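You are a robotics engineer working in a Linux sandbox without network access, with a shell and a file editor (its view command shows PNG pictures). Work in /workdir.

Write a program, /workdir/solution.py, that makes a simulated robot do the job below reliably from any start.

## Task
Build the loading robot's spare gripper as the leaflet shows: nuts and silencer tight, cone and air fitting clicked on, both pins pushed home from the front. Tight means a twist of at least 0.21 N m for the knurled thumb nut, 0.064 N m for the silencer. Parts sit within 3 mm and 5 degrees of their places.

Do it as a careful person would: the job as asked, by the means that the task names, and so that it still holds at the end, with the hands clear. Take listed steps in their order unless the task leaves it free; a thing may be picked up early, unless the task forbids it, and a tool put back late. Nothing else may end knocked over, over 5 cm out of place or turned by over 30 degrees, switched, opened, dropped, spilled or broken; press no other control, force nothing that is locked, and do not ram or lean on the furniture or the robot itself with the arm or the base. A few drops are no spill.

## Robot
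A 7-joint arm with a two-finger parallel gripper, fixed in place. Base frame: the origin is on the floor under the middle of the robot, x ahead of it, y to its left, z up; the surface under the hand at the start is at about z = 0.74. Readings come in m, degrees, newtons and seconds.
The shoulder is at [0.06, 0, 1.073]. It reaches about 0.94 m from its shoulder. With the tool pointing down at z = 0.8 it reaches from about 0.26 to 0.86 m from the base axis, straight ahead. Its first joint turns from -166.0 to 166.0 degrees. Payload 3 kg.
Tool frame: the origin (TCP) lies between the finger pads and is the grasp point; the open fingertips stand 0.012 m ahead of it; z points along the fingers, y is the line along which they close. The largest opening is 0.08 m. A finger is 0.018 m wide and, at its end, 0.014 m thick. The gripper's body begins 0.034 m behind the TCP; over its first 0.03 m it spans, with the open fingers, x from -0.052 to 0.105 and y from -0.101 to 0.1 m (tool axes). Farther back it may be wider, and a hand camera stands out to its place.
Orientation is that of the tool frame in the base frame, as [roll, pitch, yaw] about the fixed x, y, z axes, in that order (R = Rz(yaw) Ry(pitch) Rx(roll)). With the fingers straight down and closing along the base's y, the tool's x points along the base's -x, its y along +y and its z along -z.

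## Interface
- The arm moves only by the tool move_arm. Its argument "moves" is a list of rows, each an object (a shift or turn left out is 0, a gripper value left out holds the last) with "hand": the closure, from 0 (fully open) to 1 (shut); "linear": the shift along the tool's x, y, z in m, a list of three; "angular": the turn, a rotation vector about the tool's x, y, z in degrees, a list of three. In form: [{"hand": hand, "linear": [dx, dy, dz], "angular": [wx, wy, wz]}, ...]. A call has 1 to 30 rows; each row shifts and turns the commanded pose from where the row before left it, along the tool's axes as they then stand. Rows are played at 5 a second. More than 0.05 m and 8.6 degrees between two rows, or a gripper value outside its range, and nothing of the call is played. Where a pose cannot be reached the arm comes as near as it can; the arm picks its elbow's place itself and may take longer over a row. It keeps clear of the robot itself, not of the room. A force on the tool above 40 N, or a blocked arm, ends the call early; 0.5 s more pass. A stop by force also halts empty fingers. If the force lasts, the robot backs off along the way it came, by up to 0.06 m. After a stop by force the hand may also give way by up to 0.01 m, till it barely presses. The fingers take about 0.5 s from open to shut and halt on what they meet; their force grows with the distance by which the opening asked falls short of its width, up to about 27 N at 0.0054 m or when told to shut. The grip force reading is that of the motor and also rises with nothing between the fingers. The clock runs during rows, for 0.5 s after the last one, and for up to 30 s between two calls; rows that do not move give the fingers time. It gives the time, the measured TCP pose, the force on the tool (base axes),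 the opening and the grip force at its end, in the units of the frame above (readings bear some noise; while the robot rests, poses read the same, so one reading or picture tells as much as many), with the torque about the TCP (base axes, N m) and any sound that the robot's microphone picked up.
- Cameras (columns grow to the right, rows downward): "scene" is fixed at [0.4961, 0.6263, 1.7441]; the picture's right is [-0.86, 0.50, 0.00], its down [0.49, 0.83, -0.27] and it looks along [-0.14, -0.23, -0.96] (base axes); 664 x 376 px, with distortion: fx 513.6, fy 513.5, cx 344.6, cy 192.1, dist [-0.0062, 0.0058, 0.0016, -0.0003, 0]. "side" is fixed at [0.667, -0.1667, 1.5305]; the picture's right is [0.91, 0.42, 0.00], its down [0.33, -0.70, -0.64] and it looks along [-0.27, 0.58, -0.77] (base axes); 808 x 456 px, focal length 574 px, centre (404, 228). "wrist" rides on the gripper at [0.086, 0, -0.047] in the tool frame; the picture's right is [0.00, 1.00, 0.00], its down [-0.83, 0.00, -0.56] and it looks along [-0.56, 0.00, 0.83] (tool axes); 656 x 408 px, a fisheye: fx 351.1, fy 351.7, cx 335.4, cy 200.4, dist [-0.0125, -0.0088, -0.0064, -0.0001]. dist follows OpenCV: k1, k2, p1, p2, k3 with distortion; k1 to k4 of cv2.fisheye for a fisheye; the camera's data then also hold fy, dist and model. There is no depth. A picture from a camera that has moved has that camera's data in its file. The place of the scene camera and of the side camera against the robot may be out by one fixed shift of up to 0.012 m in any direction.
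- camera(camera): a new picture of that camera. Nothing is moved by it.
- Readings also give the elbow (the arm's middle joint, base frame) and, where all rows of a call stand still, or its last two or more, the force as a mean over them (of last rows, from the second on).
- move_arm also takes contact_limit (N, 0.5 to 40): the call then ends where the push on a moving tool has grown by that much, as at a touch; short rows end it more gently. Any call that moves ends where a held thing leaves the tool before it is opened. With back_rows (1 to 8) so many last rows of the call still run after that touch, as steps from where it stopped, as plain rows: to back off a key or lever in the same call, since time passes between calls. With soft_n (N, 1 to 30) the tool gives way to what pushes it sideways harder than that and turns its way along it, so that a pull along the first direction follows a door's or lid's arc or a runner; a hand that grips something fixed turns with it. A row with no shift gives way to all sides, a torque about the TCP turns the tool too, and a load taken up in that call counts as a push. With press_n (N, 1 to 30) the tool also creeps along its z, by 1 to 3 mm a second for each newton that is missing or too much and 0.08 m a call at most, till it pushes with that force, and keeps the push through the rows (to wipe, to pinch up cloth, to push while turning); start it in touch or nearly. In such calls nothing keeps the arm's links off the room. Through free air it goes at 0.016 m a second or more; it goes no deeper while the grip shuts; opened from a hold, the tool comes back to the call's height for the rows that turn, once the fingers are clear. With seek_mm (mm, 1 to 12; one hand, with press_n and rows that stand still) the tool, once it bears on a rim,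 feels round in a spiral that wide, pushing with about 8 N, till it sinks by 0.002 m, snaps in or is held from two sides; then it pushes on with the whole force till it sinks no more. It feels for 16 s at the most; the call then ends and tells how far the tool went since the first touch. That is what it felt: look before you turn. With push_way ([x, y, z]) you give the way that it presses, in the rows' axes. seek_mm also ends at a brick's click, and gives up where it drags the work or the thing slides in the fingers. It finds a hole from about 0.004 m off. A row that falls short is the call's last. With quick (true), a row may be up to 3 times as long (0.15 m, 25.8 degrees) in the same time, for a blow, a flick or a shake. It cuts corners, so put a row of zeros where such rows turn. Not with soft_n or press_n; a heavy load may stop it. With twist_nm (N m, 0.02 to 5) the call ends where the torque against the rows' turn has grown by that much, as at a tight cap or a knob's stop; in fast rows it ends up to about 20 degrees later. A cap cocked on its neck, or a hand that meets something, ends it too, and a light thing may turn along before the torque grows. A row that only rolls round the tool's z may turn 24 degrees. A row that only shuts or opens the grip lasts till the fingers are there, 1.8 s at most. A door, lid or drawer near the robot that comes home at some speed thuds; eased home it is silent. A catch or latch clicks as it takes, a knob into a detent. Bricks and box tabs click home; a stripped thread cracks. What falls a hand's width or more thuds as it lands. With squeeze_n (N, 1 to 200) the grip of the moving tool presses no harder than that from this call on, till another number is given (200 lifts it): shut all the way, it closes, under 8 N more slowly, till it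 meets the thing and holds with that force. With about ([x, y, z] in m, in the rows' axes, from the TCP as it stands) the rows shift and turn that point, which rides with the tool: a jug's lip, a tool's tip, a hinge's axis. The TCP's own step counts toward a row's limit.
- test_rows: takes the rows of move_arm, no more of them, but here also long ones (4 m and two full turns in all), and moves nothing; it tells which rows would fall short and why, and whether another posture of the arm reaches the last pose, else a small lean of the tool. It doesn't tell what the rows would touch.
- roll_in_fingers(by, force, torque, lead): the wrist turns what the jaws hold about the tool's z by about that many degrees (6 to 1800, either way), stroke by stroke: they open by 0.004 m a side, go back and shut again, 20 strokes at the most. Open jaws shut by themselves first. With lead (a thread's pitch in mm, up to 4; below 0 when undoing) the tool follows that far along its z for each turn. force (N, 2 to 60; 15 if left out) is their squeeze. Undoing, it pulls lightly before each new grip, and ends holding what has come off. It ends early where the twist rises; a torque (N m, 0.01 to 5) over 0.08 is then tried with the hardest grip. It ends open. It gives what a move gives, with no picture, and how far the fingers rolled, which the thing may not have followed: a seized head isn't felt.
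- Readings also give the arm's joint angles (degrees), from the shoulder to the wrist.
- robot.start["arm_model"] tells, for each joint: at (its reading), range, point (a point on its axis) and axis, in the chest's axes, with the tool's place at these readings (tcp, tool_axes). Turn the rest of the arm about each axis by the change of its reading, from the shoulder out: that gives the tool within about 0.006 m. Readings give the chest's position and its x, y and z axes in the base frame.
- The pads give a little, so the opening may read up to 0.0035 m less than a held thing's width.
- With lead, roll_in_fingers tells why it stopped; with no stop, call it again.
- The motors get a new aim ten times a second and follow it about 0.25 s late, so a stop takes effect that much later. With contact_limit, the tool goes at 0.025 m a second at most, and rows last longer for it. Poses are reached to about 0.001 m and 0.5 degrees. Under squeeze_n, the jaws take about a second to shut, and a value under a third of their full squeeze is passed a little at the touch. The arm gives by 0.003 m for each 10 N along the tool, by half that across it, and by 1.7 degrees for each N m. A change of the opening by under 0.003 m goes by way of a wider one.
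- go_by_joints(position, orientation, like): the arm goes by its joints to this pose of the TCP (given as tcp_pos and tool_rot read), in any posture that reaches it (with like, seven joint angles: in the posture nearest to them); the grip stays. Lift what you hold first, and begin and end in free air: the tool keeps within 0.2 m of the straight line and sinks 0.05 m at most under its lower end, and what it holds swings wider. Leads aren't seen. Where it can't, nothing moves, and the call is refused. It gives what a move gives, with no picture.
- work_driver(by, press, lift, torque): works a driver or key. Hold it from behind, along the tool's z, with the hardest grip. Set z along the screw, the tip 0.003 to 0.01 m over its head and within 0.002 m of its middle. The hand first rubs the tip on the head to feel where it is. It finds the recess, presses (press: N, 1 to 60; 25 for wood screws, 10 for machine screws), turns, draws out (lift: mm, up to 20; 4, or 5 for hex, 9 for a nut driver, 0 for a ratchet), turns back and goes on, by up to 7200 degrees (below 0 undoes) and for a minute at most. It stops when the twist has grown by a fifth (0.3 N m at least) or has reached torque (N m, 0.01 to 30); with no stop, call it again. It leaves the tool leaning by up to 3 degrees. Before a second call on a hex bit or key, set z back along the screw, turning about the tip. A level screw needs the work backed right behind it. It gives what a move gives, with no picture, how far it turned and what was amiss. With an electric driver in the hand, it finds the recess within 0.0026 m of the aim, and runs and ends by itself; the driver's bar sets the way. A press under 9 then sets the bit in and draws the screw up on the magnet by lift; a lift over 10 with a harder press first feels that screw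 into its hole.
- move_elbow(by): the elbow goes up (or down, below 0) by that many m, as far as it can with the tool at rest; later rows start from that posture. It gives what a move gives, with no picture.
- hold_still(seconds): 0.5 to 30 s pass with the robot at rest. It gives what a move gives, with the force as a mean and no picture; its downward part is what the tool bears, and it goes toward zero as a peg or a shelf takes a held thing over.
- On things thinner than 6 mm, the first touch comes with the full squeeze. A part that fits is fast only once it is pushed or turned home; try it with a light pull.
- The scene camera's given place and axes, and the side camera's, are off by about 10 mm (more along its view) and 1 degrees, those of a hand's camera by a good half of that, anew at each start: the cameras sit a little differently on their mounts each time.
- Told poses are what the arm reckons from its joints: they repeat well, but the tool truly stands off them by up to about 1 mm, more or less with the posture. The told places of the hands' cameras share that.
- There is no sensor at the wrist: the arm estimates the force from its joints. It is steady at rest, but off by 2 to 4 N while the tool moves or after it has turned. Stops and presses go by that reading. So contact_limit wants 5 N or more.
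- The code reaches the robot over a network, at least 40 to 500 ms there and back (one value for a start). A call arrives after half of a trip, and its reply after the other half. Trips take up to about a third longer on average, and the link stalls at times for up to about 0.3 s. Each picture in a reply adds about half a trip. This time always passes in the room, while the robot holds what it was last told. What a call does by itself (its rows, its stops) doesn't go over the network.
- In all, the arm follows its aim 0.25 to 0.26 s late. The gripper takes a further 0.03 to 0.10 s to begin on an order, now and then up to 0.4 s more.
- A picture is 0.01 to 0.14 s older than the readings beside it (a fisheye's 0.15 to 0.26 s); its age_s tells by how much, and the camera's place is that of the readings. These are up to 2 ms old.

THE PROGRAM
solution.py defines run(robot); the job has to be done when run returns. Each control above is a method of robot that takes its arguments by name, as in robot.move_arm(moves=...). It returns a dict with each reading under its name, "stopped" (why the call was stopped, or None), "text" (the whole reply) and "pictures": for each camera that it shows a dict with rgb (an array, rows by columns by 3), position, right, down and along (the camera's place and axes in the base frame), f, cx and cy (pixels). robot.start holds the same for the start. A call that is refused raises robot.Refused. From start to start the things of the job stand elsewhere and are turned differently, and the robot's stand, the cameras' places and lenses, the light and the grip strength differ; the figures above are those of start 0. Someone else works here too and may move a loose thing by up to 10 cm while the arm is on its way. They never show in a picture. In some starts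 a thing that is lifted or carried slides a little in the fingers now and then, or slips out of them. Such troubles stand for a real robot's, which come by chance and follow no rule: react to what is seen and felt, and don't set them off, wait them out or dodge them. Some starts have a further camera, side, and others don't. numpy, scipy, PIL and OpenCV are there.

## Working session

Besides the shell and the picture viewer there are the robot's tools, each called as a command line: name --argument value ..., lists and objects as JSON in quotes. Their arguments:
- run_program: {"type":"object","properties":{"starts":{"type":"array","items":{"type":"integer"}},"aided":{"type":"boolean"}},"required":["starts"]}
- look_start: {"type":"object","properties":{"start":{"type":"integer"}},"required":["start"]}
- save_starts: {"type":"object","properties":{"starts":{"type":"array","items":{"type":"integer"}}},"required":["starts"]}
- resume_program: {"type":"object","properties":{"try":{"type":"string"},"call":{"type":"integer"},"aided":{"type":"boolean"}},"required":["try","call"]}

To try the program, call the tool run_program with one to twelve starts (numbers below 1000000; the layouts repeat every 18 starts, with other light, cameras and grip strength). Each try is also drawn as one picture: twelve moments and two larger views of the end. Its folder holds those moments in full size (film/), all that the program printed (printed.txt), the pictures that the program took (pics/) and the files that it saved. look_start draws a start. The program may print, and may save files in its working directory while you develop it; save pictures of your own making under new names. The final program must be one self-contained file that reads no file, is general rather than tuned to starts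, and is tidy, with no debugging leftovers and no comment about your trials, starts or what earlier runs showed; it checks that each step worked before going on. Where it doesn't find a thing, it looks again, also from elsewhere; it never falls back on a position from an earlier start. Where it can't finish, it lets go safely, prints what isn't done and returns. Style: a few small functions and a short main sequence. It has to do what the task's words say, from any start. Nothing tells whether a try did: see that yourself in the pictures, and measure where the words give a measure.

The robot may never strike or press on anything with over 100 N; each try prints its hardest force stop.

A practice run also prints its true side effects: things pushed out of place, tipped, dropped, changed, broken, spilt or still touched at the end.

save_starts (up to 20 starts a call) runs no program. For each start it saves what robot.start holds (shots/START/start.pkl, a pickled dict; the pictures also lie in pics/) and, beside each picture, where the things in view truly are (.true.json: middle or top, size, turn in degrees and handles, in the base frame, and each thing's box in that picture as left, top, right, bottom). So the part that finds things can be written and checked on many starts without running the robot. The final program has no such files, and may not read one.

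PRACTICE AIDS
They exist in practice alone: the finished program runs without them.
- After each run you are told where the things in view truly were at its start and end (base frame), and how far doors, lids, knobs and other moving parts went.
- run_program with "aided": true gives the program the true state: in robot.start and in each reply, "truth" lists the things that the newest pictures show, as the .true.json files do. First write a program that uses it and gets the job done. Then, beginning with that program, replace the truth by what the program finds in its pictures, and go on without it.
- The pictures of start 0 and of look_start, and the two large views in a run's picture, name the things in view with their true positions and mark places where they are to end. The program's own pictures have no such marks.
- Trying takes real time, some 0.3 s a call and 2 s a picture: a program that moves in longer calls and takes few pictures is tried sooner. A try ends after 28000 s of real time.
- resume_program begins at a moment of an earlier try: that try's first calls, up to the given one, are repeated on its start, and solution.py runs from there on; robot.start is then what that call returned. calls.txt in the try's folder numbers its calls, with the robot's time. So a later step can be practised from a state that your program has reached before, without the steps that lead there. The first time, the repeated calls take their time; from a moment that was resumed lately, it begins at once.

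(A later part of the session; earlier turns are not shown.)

View /tmp/a.png

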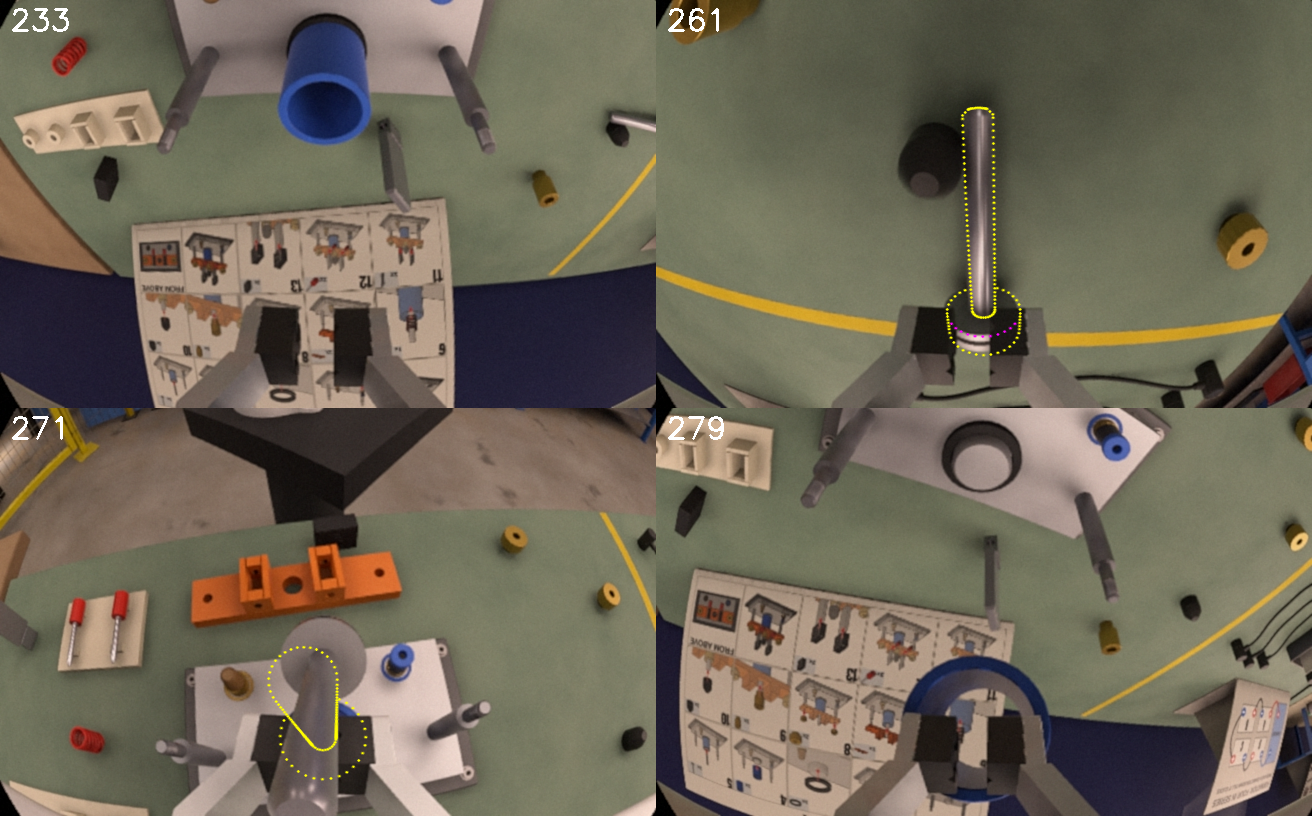

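```bash
cd /workdir; grep -n "" runs/015_start121/trace.txt | sed -n '/BUSH/,$p' | head -16 | cut -c1-250;  grep -n "" runs/015_start124/trace.txt | sed -n '/PAD/,$p' | sed -n 9,26p | cut -c1-250; grep -A12 "SILENCER" runs/015_start121/trace.txt | cut -c1-200;  grep -A12 "FITTING" runs/015_start117/trace.txt | cut -c1-200; grep -A10 "HEAD" runs/015_start124/trace.txt | cut -c1-200; ls runs/015_start121/film runs/015_start124/film
```

```text
112:#664 1301s BUSH cpu 83
113:#666 1307s   look True [0.8, 0.81] moved [  0.4   0.4   0.   -0.   -0.  -23.2] 
114:#667 1307s   plan bush[-277, -51, -13] 0.92 c2.7 lean 0/0 roll -28/38 w24.6 at [ 0. -0. 34.]
115:#672 1317s   grasp w 24.4 off [ 0.  -0.1 -0.7  0.2  0.3 -0.1] F [-0.9  2.2  1.1] g 37.8
116:#675 1324s >> Trying again: the bush slipped out of the fingers.
117:#677 1328s   inspect None [(0.2, 0.08), (36.2, 0.22), (39.9, 0.21)] 
118:#683 1339s   stock [] missing {'bush': 1}
119:#687 1350s   straighten [65, 31, 32, 92, -15, 75, 10] > [77, -12, 2, 131, 0, 61, 0]
120:#703 1381s   stock [] missing {'bush': 1}
121:#715 1408s   straighten [29, 28, -22, 92, 10, 73, -6] > [4, -12, 0, 131, 0, 61, 0]
122:#723 1424s   straighten [35, 2, 31, 129, -1, 71, 1] > [91, -12, 0, 131, 0, 61, 0]
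123:#725 1426s   stock [] missing {'bush': 1}
124:#735 1449s   straighten [45, 29, -27, 93, 13, 74, -7] > [8, -12, 0, 130, 0, 61, 0]
125:#745 1469s   straighten [32, -1, 26, 132, 1, 70, -1] > [85, -12, 2, 131, 0, 61, 0]
126:#747 1471s   stock [] missing {'bush': 1}
127:#759 1497s   straighten [41, 29, -28, 92, 13, 74, -8] > [13, -12, 0, 131, 0, 61, 0]
167:#819 1400s PAD cpu 109
168:#821 1404s   look True [0.94, 0.94] moved [-0.3 -0.1  0.  -0.   0.   1.2] 
169:#822 1404s   plan pad[32, 135, -15] 0.91 c14.9 lean 10/10 roll -83/54 w40.8 at [-0. -0. 31.]
170:#829 1417s   grasp w 40.5 off [-0.4 -0.  -0.1 -0.1  0.4  0.5] F [1.4 0.7 1.4] g 23.8
171:#831 1421s     ! ['stopped in row 10: the held thing left the tool; the commanded pose is now the measured one']
172:#832 1422s >> Trying again: the pad slipped out of the fingers.
173:#834 1425s   inspect None [(-0.3, 0.12), (23.3, 0.19), (20.3, 0.15)] 
174:#840 1432s   stock [] missing {}
175:#842 1438s   look True [0.96, 0.96] moved [ 0.3 -0.4  0.  -0.  -0.   0.8] 
176:#842 1438s   plan pad[123, 168, -15] 0.89 None
177:#842 1438s   plan pad[123, 168, -15] 0.89 None
178:#842 1438s   plan pad[123, 168, -15] 0.89 None
179:#842 1438s   plan pad[123, 168, -15] 0.89 None
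180:#842 1438s   plan pad[123, 168, -15] 0.89 None
181:#842 1438s   plan pad[123, 168, -15] 0.89 None
182:#842 1438s   plan pad[123, 168, -15] 0.89 None
183:#842 1438s   plan pad[123, 168, -15] 0.89 None
184:#842 1438s   plan pad[123, 168, -15] 0.89 None
#57 143s SILENCER cpu 46
#59 150s   straighten [97, 12, -35, 154, -10, -3, 28] > [23, -12, 0, 131, 0, 61, 0]
#61 154s   FORGET silencer[338, 144, -23]z-0.1 0.78 
#61 154s   look False [0.0, 0.0] moved [ 0.  0.  0.  0. -0. -0.] 
#61 154s   FORGET silencer[338, 144, -23]z-0.1 0.78 
#67 164s   stock ['silencer[382, 189, -23]z-0.2 0.75'] missing {}
#69 169s   look True [0.55, 0.66] moved [ 0.4  0.5 -3.5 -0.1 -0.7 -0.1] 
#69 169s   plan silencer[380, 186, -23]z-0.1 0.75 None
#70 169s   plan silencer[380, 186, -23]z-0.1 0.75 c6.9 lean 1/2 roll -44/-123 w17 at [-1.4 -4.7  9.3]
#76 192s   grasp w 16.4 off [-0.2 -0.5  0.1  0.1 -0.1 -0.1] F [ 1.   0.4 -0.4] g 38.1
#76 192s   set down at [357.2 -87.5 -19.5]
#78 196s     ! ['stopped in row 10: the held thing left the tool; the commanded pose is now the measured one']
#79 198s >> Trying again: the silencer slipped out of the fingers.
#34 47s FITTING cpu 50
#36 83s   look True [0.81, 0.8] moved [ 0.   0.4  0.1  0.4 -0.4 -0. ] 
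#36 83s   plan fitting[291, 116, -24]z0.0 0.81 None
#37 83s   plan fitting[291, 116, -24]z0.0 0.81 c17.5 lean 1/6 roll -26/-98 w15.8 at [ 5.6  6.8 16.1]
#43 116s   grasp w 14.8 off [-0.3  0.7  0.4 -0.   0.  -0.1] F [1.5 1.8 1.4] g 37.2
#43 116s   set down at [ 342.2 -140.   -22.8]
#46 121s   regard [-1.7 -0.1 -1.6  0.   0.6 -0. ] 0.16 0.72 
#52 134s   straighten [46, 27, -30, 139, 54, 18, 13] > [7, -12, 0, 131, 0, 61, 52]
#54 137s   look True [0.36, 0.8] moved [ 1.8 -1.6 -1.3  0.7 -0.1  0. ] 
#55 137s   plan fitting[359, -137, -24]z-0.0 1.00 c23.9 lean 45/45 roll -97/-134 w15.8 at [ 6.8  6.8 27. ]
#62 149s   grasp w 14.3 off [ 0.5  0.5 -0.4 -0.2 -0.   0.2] F [ 1.2 -1.   0.5] g 37.3
#64 152s >> Trying again: the fitting slipped out of the fingers.
#66 156s   inspect None [(-0.3, 0.05), (7.3, 0.08), (3.6, 0.07)] 
#304 536s HEAD cpu 67
#306 541s   look True [0.93, 0.93] moved [-0.3  0.1 -0.2 -0.   0.  -0.1] 
#307 541s   plan head[-73, -158, -14] 0.93 c3.4 lean 0/0 roll 60/49 w44 at [27.  0. 33.]
#313 551s   grasp w 43.9 off [ 0.4  0.1 -0.2  0.1 -0.1 -0.4] F [-2.4 -0.7 -0.5] g 23.7
#315 555s     ! ['stopped in row 9: the held thing left the tool; the commanded pose is now the measured one']
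#316 556s >> Trying again: the head slipped out of the fingers.
#318 560s   inspect None [(-0.2, 0.05), (60.4, 0.13), (51.7, 0.11)] 
#324 570s   stock ['head[-65, -138, -14] 0.87'] missing {}
#326 575s   look True [0.93, 0.93] moved [ 0.   0.1 -0.  -0.   0.  -0.1] 
#327 575s   plan head[-65, -138, -14] 0.87 c3.4 lean 0/0 roll 59/49 w44 at [27.  0. 33.]
#333 585s   grasp w 43.9 off [-0.2 -0.2 -0.2 -0.  -0.1 -0.1] F [-0.5 -0.2  0.1] g 24.1
runs/015_start121/film:
00_0s.png
01_52s.png
02_182s.png
03_288s.png
04_448s.png
05_690s.png
06_1050s.png
07_1292s.png
08_1593s.png
09_1963s.png
10_2680s.png
11_3027s.png

runs/015_start124/film:
00_0s.png
01_36s.png
02_114s.png
03_186s.png
04_288s.png
05_395s.png
06_610s.png
07_837s.png
08_1029s.png
09_1201s.png
10_1509s.png
11_1775s.png
```

```bash
cd /workdir; wc -l src/*.py; ls dev runs | head -80
```

```text
  179 src/a_geom.py
   72 src/b_parts.py
  170 src/c_view.py
  166 src/d_arm.py
  107 src/e_base.py
  162 src/f_find.py
   25 src/g_steps.py
  165 src/h_plan.py
  109 src/i_cell.py
  170 src/j_handle.py
  193 src/k_build.py
 1518 total
dev:
build.sh
cal0.npy
cam.py
core0.py
e1.py
e13.py
e2.py
e3.py
e4.py
e5.py
e6.py
e7.py
e8.py
e9.py
fake.py
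lay.py
leaf.py
leaf0.png
leaf1.png
leaf2.png
lg.py
lib0.py
m1.png
m2.png
meas1.py
meas2.py
mk.sh
mont.py
rec.py
show.sh
tools.py
trace.py
tri.py

runs:
002_start0
003_start0
004_start0
005_start0
005_start12
005_start14
005_start3
005_start6
005_start7
006_start0
006_start1
006_start17
007_start11
007_start5
008_start1
008_start17
009_start5
010_start5
011_start10
011_start11
011_start13
011_start14
011_start15
011_start16
011_start2
011_start4
011_start5
011_start6
011_start8
011_start9
012_start18
012_start19
012_start24
012_start30
012_start31
012_start32
013_start32
014_start36
014_start38
014_start39
014_start40
014_start42
014_start43
014_start44
```

```bash
cd /workdir; cat src/a_geom.py src/b_parts.py src/c_view.py
```

```text
"""Builds the spare gripper as its leaflet shows. Lengths are in mm and angles in degrees.

The wrist camera finds the base and the parts by laying their shapes on its pictures. Each step of the leaflet then
fetches a part, feels it into its place, makes it fast, and looks whether it is there; see build() at the end.
"""
import contextlib
import copy
import functools
import itertools
from collections import Counter, namedtuple

import cv2
import numpy as np
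from scipy.ndimage import maximum_filter1d
from scipy.optimize import least_squares
from scipy.spatial import ConvexHull, cKDTree
from scipy.spatial.transform import Rotation

X, Y, Z = np.eye(3)
COLOURS = ('', 'blue', 'red', 'brass', 'bronze', 'orange', 'black', 'grey', 'cream', 'paper')


class Trouble(Exception):
    """A step that did not work."""


# ---------------------------------------------------------------- poses

def shift(x=0.0, y=0.0, z=0.0):
    T = np.eye(4)
    T[:3, 3] = x, y, z
    return T


def turn(x=0.0, y=0.0, z=0.0):
    T = np.eye(4)
    T[:3, :3] = Rotation.from_rotvec([x, y, z], degrees=True).as_matrix()
    return T


def frame(axes, origin):
    T = shift(*origin)
    T[:3, :3] = axes
    return T


def nudge(v):
    """The pose given by three shifts and a rotation vector."""
    return shift(*v[:3]) @ turn(*v[3:6])


def gap(A, B):
    """The shifts and rotation vector that lead from A to B, in A's axes."""
    T = np.linalg.inv(A) @ B
    return np.r_[T[:3, 3], Rotation.from_matrix(T[:3, :3]).as_rotvec(degrees=True)]


def carry(T, points):
    return np.asarray(points, float) @ T[:3, :3].T + T[:3, 3]


def unit(v):
    return v / np.maximum(np.linalg.norm(v, axis=-1, keepdims=True), 1e-9)


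def heading(v):
    return np.degrees(np.arctan2(v[1], v[0]))


def wrap(angle, period=360.0):
    return (angle + period / 2) % period - period / 2


inv = np.linalg.inv
norm = np.linalg.norm


# ---------------------------------------------------------------- shapes

class Solid:
    """A convex body of one colour, with points along its edges."""

    def __init__(self, colour, corners):
        self.colour, self.corners = colour, np.asarray(corners, float)
        hull = ConvexHull(self.corners)
        self.planes = np.unique(hull.equations.round(5), axis=0)
        normal, rows = hull.equations[:, :3], []
        for f, k in itertools.product(range(len(normal)), range(3)):
            g = hull.neighbors[f, k]
            if g > f and normal[f] @ normal[g] < 0.9999:
                a, b = self.corners[np.delete(hull.simplices[f], k)]
                n = max(1, round(norm(b - a) / 2.5))
                rows += [np.r_[a + (b - a) * (i + 0.5) / n, unit(b - a), normal[f], normal[g]] for i in range(n)]
        self.edges = np.reshape(rows, (-1, 4, 3))
        self.faces, self.volume = self.corners[hull.simplices], hull.volume

    def skin(self, cell):
        """Points all over the surface."""
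        points = []
        for a, b, c in self.faces:
            u, v = np.meshgrid(*[np.linspace(0, 1, int(norm(p - a) / cell) + 2) for p in (b, c)])
            points.append(a + np.outer(u[u + v <= 1], b - a) + np.outer(v[u + v <= 1], c - a))
        points = np.vstack(points)
        return points[np.unique((points / cell).round(), axis=0, return_index=True)[1]]

    def distance(self, points):
        return (points @ self.planes[:, :3].T + self.planes[:, 3]).max(-1)

    def clearance(self, points, far):
        """How near the nearest of the points comes, up to far."""
        close = ((points > self.corners.min(0) - far) & (points < self.corners.max(0) + far)).all(1)
        return self.distance(points[close]).min(initial=far)

    def hides(self, points, eye):
        """Which of the points this body hides from the eye."""
        outside = points @ self.planes[:, :3].T + self.planes[:, 3] + 0.05
        rate = (eye - points) @ self.planes[:, :3].T
        t = -outside / np.where(abs(rate) < 1e-9, 1e-9, rate)
        return np.where(rate < 0, t, 0).max(1) < np.where(rate >= 0, t, 1).min(1)


def circle(radius, z=0.0, n=32):
    a = np.arange(n) * 2 * np.pi / n
    return np.c_[radius * np.cos(a), radius * np.sin(a), np.full(n, z)]


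def lathe(colour, *profile, at=np.eye(4)):
    """A turned body from (radius, height) pairs."""
    return Solid(colour, carry(at, np.vstack([circle(r, z) for r, z in profile])))


def block(colour, xs, ys, zs):
    return Solid(colour, list(itertools.product(xs, ys, zs)))


def rim(radius, at):
    """Edge points of a circle on a flat face, such as the mouth of a hole."""
    out = circle(1.0, n=int(np.clip(radius * 3, 16, 48)))
    up = np.tile(at[:3, 2], (len(out), 1))
    return np.stack([carry(at, out * radius), np.cross(up, out @ at[:3, :3].T), up, np.zeros_like(up)], 1)


def seam(a, b, normal):
    """Edge points of a straight line on a flat face."""
    a, b = np.array(a, float), np.array(b, float)
    return np.array([[point, unit(b - a), normal, 0 * normal] for point in np.linspace(a, b, round(norm(b - a)))])


class Shape:
    """A part, as convex bodies and the rims of its holes. One can see into a bore from the top."""

    def __init__(self, solids, rims=(), bore=0):
        self.solids, self.bore = solids, bore
        self.edges = np.concatenate([s.edges for s in solids] + list(rims))
        colours = [COLOURS.index(s.colour) for s in solids for _ in s.edges]
        self.colours = np.pad(colours, (0, len(self.edges) - len(colours)))
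        self.corners = np.vstack([s.corners for s in solids])
        self.skin = np.vstack([s.skin(np.clip(np.ptp(s.corners, axis=0).max() / 30, 1.5, 8)) for s in solids])
        self.mass = np.average([s.corners.mean(0) for s in solids], 0, [s.volume for s in solids])
        self.middle = (self.corners.min(0) + self.corners.max(0)) / 2

    def hides(self, points, eye):
        hidden = np.any([s.hides(points, eye) for s in self.solids], axis=0)
        if self.bore:
            mouth = points + (eye - points) * (self.corners[:, 2].max() - points[:, 2:]) / (eye[2] - points[:, 2:])
            hidden &= np.maximum(norm(mouth[:, :2], axis=1), norm(points[:, :2], axis=1)) > self.bore - 1
        return hidden

    def seen_from(self, eye):
        """The edge points that the eye sees: which they are, and whether each lies on the outline."""
        point, _, a, b = self.edges.transpose(1, 0, 2)
        sight = unit(eye - point)
        fa, fb = (a * sight).sum(1), (b * sight).sum(1)
        flat = self.colours == 0
        outline = ((fa > 0) != (fb > 0)) & ~flat
        crease = (fa > 0.25) & (flat | (fb > 0.25) & ((a * b).sum(1) < 0.5))
        index = np.flatnonzero(outline | crease)
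        index = index[~self.hides(point[index], eye)]
        return index, outline[index]


# ---------------------------------------------------------------- the kit
# A part goes in along its -z. The base's origin is under its boss, on its top face; its front is -y.

def chamfered(colour, x, y, *profile):
    """A bar from its half widths and (inset, height) pairs."""
    return Solid(colour, [(sx * (x - by), sy * (y - by), z) for sx in SIDES for sy in SIDES for by, z in profile])


SIDES = (-1, 1)
BENCH = -32.0
PORT_X, PORT_Y, STUD_X, POCKET_X = 60.0, -54.0, 80.0, 31.0

BASE = Shape(
    [block('grey', (-96, 96), (-72, 36), (-22, 0)), block('grey', (-113.5, 113.5), (-79.5, 48.5), (BENCH, -22)),
     lathe('grey', (18.4, 0), (18.4, 14.5), (15.5, 17.5))]
    + [lathe('grey', (7, 0), (7, 67), at=shift(s * STUD_X)) for s in SIDES]
    + [lathe('grey', (3.9, 67), (3.9, 88.8), (2.5, 90.3), at=shift(s * STUD_X)) for s in SIDES],
    [rim(r, shift(s * PORT_X, PORT_Y)) for s in SIDES for r in (4.3, 9.1, 12.0)])

SHAPES = {
    'fitting': Shape([lathe('brass', (3, 0), (3.9, 1.5), (3.9, 8.8)), lathe('brass', (7.9, 8.8), (7.9, 15.2)),
                      lathe('black', (7.4, 15.2), (7.4, 31.2)), lathe('blue', (8.5, 31.2), (8.5, 35.6))],
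                     [rim(2.8, shift(z=35.6))]),
    'silencer': Shape([lathe('brass', (3, 0), (3.9, 1.5), (3.9, 8.8)), lathe('brass', (8.5, 8.8), (8.5, 20.8)),
                       lathe('bronze', (7.4, 20.8), (6, 37), (4, 39))]),
    'collar': Shape([lathe('black', (25.3, 0), (25.3, 8))], [rim(19, shift(z=8)), rim(19, turn(x=180))]),
    'barrel': Shape([lathe('blue', (23.4, 0), (23.4, 58))], [rim(19, shift(z=58)), rim(19, turn(x=180))], bore=19),
    'piston': Shape([lathe('grey', (18.4, 0), (18.4, 14)), lathe('grey', (5.7, 14), (5.7, 110), (3.7, 112))]),
    'spring': Shape([lathe('red', (10.2, 0.8), (10.2, 31.2))]),
    'head': Shape([block('orange', (-96.2, 96.2), (-22, 22), (0, 13.7))]
                  + [block('orange', (s * 18.5, s * 43.6), (-22, 22), (13.7, 36)) for s in SIDES],
                  [rim(9.4, shift(z=13.7))] + [rim(4.7, shift(s * STUD_X, 0, 13.7)) for s in SIDES]
                  + [rim(3.6, shift(s * POCKET_X, t * 22, 25) @ turn(x=-90 * t)) for s in SIDES for t in SIDES]),
    'nut': Shape([lathe('brass', (9, 0), (9, 7.2)), lathe('brass', (14.1, 7.2), (14.1, 20.6))],
                 [rim(4.3, shift(z=20.6)), rim(4.3, turn(x=180))]),
    'bush': Shape([lathe('brass', (8.8, 0), (8.8, 12)), lathe('brass', (12.3, 12), (12.3, 37.4))],
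                  [rim(6, shift(z=37.4)), rim(6, turn(x=180))]),
    'cone': Shape([lathe('black', (12, 0), (12, 17.7), (5.4, 27.6))]),
    'jaw': Shape([chamfered('grey', 5.9, 11.9, (1, 0), (0, 2), (0, 22.2)),
                  chamfered('grey', 4, 16, (0, 22.2), (0, 81.3), (1.5, 84.2))],
                 [rim(3.5, shift(0, t * 11.9, 11) @ turn(x=-90 * t)) for t in SIDES]),
    'pin': Shape([lathe('grey', (1, 0), (2.9, 4.9), (2.9, 47.9)), lathe('red', (7.5, 47.9), (7.5, 74.4))]),
    'pad': Shape([block('black', (-8.4, 8.4), (-20.4, 20.4), (0, 33.8))]),
    'stand': Shape([block('cream', (-105, 105), (-31.7, 31.7), (0, 4))]
                   + [block('cream', (x - 12, x + 12), (-18, 18), (4, 20)) for x in (-80, -20)]
                   + [lathe('cream', (10.5, 4), (10.5, 15.8), at=shift(x)) for x in (35, 85)]),
    'rack': Shape([block('cream', (-55, 55), (-40, 40), (0, 8))]
                  + [block('cream', (s * 22, s * 38), (19, 28), (8, 13)) for s in SIDES]
                  + [block('cream', (x - 1.5, x + 1.5), (-30, -16), (8, 10.5)) for x in (-37.5, -22.5, 22.5, 37.5)]),
    'leaflet': Shape([Solid('paper', [(sx * 210, y + 0.55 * up, 0.835 * up)
                                      for sx in SIDES for y in (0, 3) for up in (0, 300)])]),
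    'base': BASE,
}
KIT = dict(fitting=1, silencer=1, collar=1, barrel=1, piston=1, spring=1, head=1, nut=2, bush=1, cone=1,
           jaw=2, pin=2, pad=2)
FLAT_SIDED = ('head', 'jaw', 'pad')
EITHER_END_UP = ('collar', 'barrel', 'spring')


class Thing:
    def __init__(self, kind, pose, score=1.0):
        self.kind, self.shape, self.pose, self.score = kind, SHAPES[kind], pose, score

    @property
    def middle(self):
        return carry(self.pose, self.shape.middle)

    def overlaps(self, other):
        points = carry(inv(other.pose) @ self.pose, self.shape.skin[::3])
        return np.mean(np.min([solid.distance(points) for solid in other.shape.solids], axis=0) < 1) > 0.15


# ---------------------------------------------------------------- pictures

def sample(image, pixels):
    flat = np.asarray(pixels, np.float32).reshape(-1, 2)
    rows = np.vstack([flat, np.zeros((1000 - len(flat) % 1000, 2), np.float32)]).reshape(-1, 1000, 2)
    values = cv2.remap(image, rows, None, cv2.INTER_CUBIC, borderMode=cv2.BORDER_CONSTANT)
    return values.reshape((-1,) + image.shape[2:])[:len(flat)].reshape(pixels.shape[:-1] + image.shape[2:])


def ramp(x, low, high):
    return np.clip((x - low) / (high - low), 0, 1)


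def stains_of(rgb, mat):
    """For each of COLOURS, how much each pixel has it. Hues and brightness count against the mat's near by."""
    r, g, b = np.moveaxis(np.log((rgb + 8) / (mat + 8), dtype=np.float32), 2, 0)
    warmth, pallor, light = r - b, (r + b) / 2 - g, (r + g + b) / 3
    bare = np.float32((abs(warmth) < 0.08) & (abs(pallor) < 0.035) & (light > -0.6))
    light -= cv2.blur(light * bare, (151, 151)) / (cv2.blur(bare, (151, 151)) + 0.02)
    warm, ruddy, plain = ramp(warmth, 0.32, 0.5), ramp(pallor, 0.22, 0.36), ramp(abs(warmth), 0.45, 0.25)
    yellowish, pale = ramp(pallor + 0.2 * warmth, 0.18, 0.1), ramp(pallor, 0.025, 0.06) * plain
    maps = {'': 0 * light,
            'blue': ramp(-warmth, 0.25, 0.55),
            'red': warm * ruddy,
            'brass': warm * yellowish,
            'bronze': warm * (1 - ruddy) * ramp(warmth, 1.2, 1.0),
            'orange': ramp(warmth, 0.45, 0.7) * (1 - ruddy) * (1 - yellowish),
            'black': np.maximum(pale * ramp(light, -0.35, -0.65), plain * ramp(light, -0.55, -0.85)),
            'grey': pale * ramp(warmth, 0.11, 0.05) * ramp(light, -1.05, -0.8),
            'cream': pale * ramp(warmth, 0.05, 0.11) * ramp(light, -0.7, -0.45),
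            'paper': pale * ramp(light, -0.7, -0.45)}
    return np.array([255 * maps[colour] for colour in COLOURS], np.uint8)


class View:
    """A picture of the wrist camera. Its true pose is the told one times the mount's error."""

    def __init__(self, picture, opening, mount, mat):
        self.picture, self.opening = picture, opening
        axes = Rotation.from_matrix(np.c_[picture['right'], picture['down'], picture['along']]).as_matrix()
        self.told = frame(axes, np.array(picture['position']) * 1000)
        self.pose = self.told @ mount
        self.focal = np.array([picture['f'], picture['fy']])
        self.centre = np.array([picture['cx'], picture['cy']])
        self.bend = np.r_[picture['dist'][::-1], 1]
        rgb = cv2.GaussianBlur(picture['rgb'].astype(np.float32), (0, 0), 0.6)
        self.tone = 2 * rgb - rgb.mean(2, keepdims=True)
        self.stains = stains_of(cv2.GaussianBlur(rgb, (0, 0), 0.6), mat)
        self.free = self.beside_fingers(opening, CAMERA @ mount)
        self.screens = []

    def beside_fingers(self, opening, camera):
        """A mask of the pixels that show the room."""
        free = np.zeros(self.tone.shape[:2], np.uint8)
        free[3:-3, 3:-3] = 1
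        rows, columns = np.indices(free.shape)
        free[np.hypot(columns - self.centre[0], rows - self.centre[1]) > 0.96 * self.focal[0]] = 0
        for finger in finger_corners(opening, 1.0):
            cv2.fillConvexPoly(free, cv2.convexHull(self.pixels(carry(inv(camera), finger)).astype(np.int32)), 0)
        return free

    def unmasked(self):
        view = copy.copy(self)
        view.free = np.ones_like(self.free)
        return view

    def pixels(self, points):
        """Where points given in the camera's frame show."""
        r = np.hypot(points[..., 0], points[..., 1])
        angle = np.minimum(np.arctan2(r, points[..., 2]), 1.35)
        bent = angle * np.polyval(self.bend, angle * angle) / np.maximum(r, 1e-9)
        return self.centre + self.focal * points[..., :2] * bent[..., None]

    def project(self, points):
        return self.pixels(carry(inv(self.pose), points))

    def cells(self, pixels):
        """The row and column of each pixel."""
        return tuple(np.clip(pixels[..., 1 - k] + 0.5, 0, self.free.shape[k] - 1).astype(int) for k in (0, 1))

    def shows(self, pixels):
        return self.free[self.cells(pixels)] > 0

    def stain(self, colour, points):
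        """How much each point has the colour (an index into COLOURS), and whether it is in sight."""
        cells = self.cells(self.project(points))
        return self.stains[(colour,) + cells] / 255, self.free[cells] > 0

    def lacks(self, thing):
        """Whether the bare mat shows where a thing near by should be."""
        pixels = self.project(carry(thing.pose, thing.shape.skin[::5]))
        in_sight = norm(thing.middle - self.pose[:3, 3]) < 400 and self.shows(pixels).mean() > 0.7
        return in_sight and self.stains.max(0)[self.cells(pixels[self.shows(pixels)])].mean() < 80

    def edges_of(self, shape, T):
        """The edge points in sight of a shape posed at T in the camera's frame, and whether each is on its outline."""
        index, outer = shape.seen_from(inv(T)[:3, 3])
        for screen in self.screens:
            into = inv(screen.pose) @ self.pose
            keep = ~screen.shape.hides(carry(into @ T, shape.edges[index, 0]), into[:3, 3])
            index, outer = index[keep], outer[keep]
        return index, outer

    def outline(self, shape, T):
        """The same as indices, pixels and normals."""
        index, _ = self.edges_of(shape, T)
        point, tangent = shape.edges[index, 0], shape.edges[index, 1]
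        at = self.pixels(carry(T, point))
        along = unit(self.pixels(carry(T, point + 0.1 * tangent)) - at)
        return index, at, np.c_[-along[:, 1], along[:, 0]]

    def edges_near(self, shape, T, reach):
        """The picture's edges within reach of a shape's: index, pixel, normal and weight of each."""
        index, at, normal = self.outline(shape, T)
        steps = np.arange(-reach - 1, reach + 1.01, 0.5)
        line = at[:, None] + steps[:, None] * normal[:, None]
        keep = self.shows(line).all(1)
        index, at, normal = index[keep], at[keep], normal[keep]
        profile = sample(self.tone, line[keep])
        slope = norm(profile[:, 2:] - profile[:, :-2], axis=2)
        before, here, after, steps = slope[:, :-2], slope[:, 1:-1], slope[:, 2:], steps[2:-2]
        peak = (here >= before) & (here > after)
        best = np.arange(len(at)), (np.sqrt(here) * peak * np.exp(-0.85 * (steps / reach) ** 2)).argmax(1)
        bulge = np.minimum(before[best] - 2 * here[best] + after[best], -1e-6)
        offset = steps[best[1]] + np.clip(0.25 * (before[best] - after[best]) / bulge, -0.5, 0.5)
        return index, at + offset[:, None] * normal, normal, np.clip((here[best] - 4) / 20, 0, 1) * peak[best]


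def fit(place, spread, reaches=(5, 3, 2, 1.5, 1.5)):
    """Lays shapes on the pictures' edges. place(x) lists (view, shape, pose in the camera's frame).

    x starts at zero and is expected within spread. Returns x and the share of edge points that agree.
    """
    x, prior = np.zeros(len(spread)), 1 / np.square(spread)
    for reach in reaches:
        found = [view.edges_near(shape, T, reach) for view, shape, T in place(x)]
        clear = np.concatenate([edge[3] for edge in found])

        def misses(x):
            return np.concatenate([((view.pixels(carry(T, shape.edges[i, 0])) - at) * normal).sum(1)
                                   for (view, shape, T), (i, at, normal, _) in zip(place(x), found)])

        miss = misses(x)
        J = np.array([(misses(x + 0.01 * e) - miss) / 0.01 for e in np.eye(len(x))]).T
        step = np.zeros(len(x))
        for _ in range(6):
            weight = clear / (1 + ((miss + J @ step) / (0.3 * reach)) ** 2)
            step = -np.linalg.solve(J.T * weight @ J + np.diag(prior), J.T @ (weight * miss) + prior * x)
        x = x + step
    return x, np.sum((abs(miss + J @ step) < 0.9) & (clear > 0.15)) / max(len(miss), 12)


def colour_match(views, shape, T, offsets=np.zeros((1, 3)), band=1.6):
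    """For each offset of a shape from T: how much of its colour lies just inside its outline, and just outside."""
    inside, outside, count = np.zeros((3, len(offsets)))
    for view in views:
        eye = (inv(T) @ view.pose)[:3, 3]
        index, outer = view.edges_of(shape, inv(view.pose) @ T)
        index = index[outer][::1 + outer.sum() // 50]
        point, tangent, a, b = shape.edges[index].transpose(1, 0, 2)
        out = band * unit(np.cross(tangent, point - eye))
        out *= np.sign((out * (a + b)).sum(1, keepdims=True))
        keep = ~shape.hides(eye + 3 * (point + out - eye), eye)
        (within, seen), (without, clear) = [
            view.stain(shape.colours[index[keep]], carry(T, (point + s * out)[keep]) + offsets[:, None]) for s in SIDES]
        seen &= clear
        inside, outside, count = inside + (within * seen).sum(1), outside + (without * seen).sum(1), count + seen.sum(1)
    return inside / (count + 3), outside / (count + 3)
```

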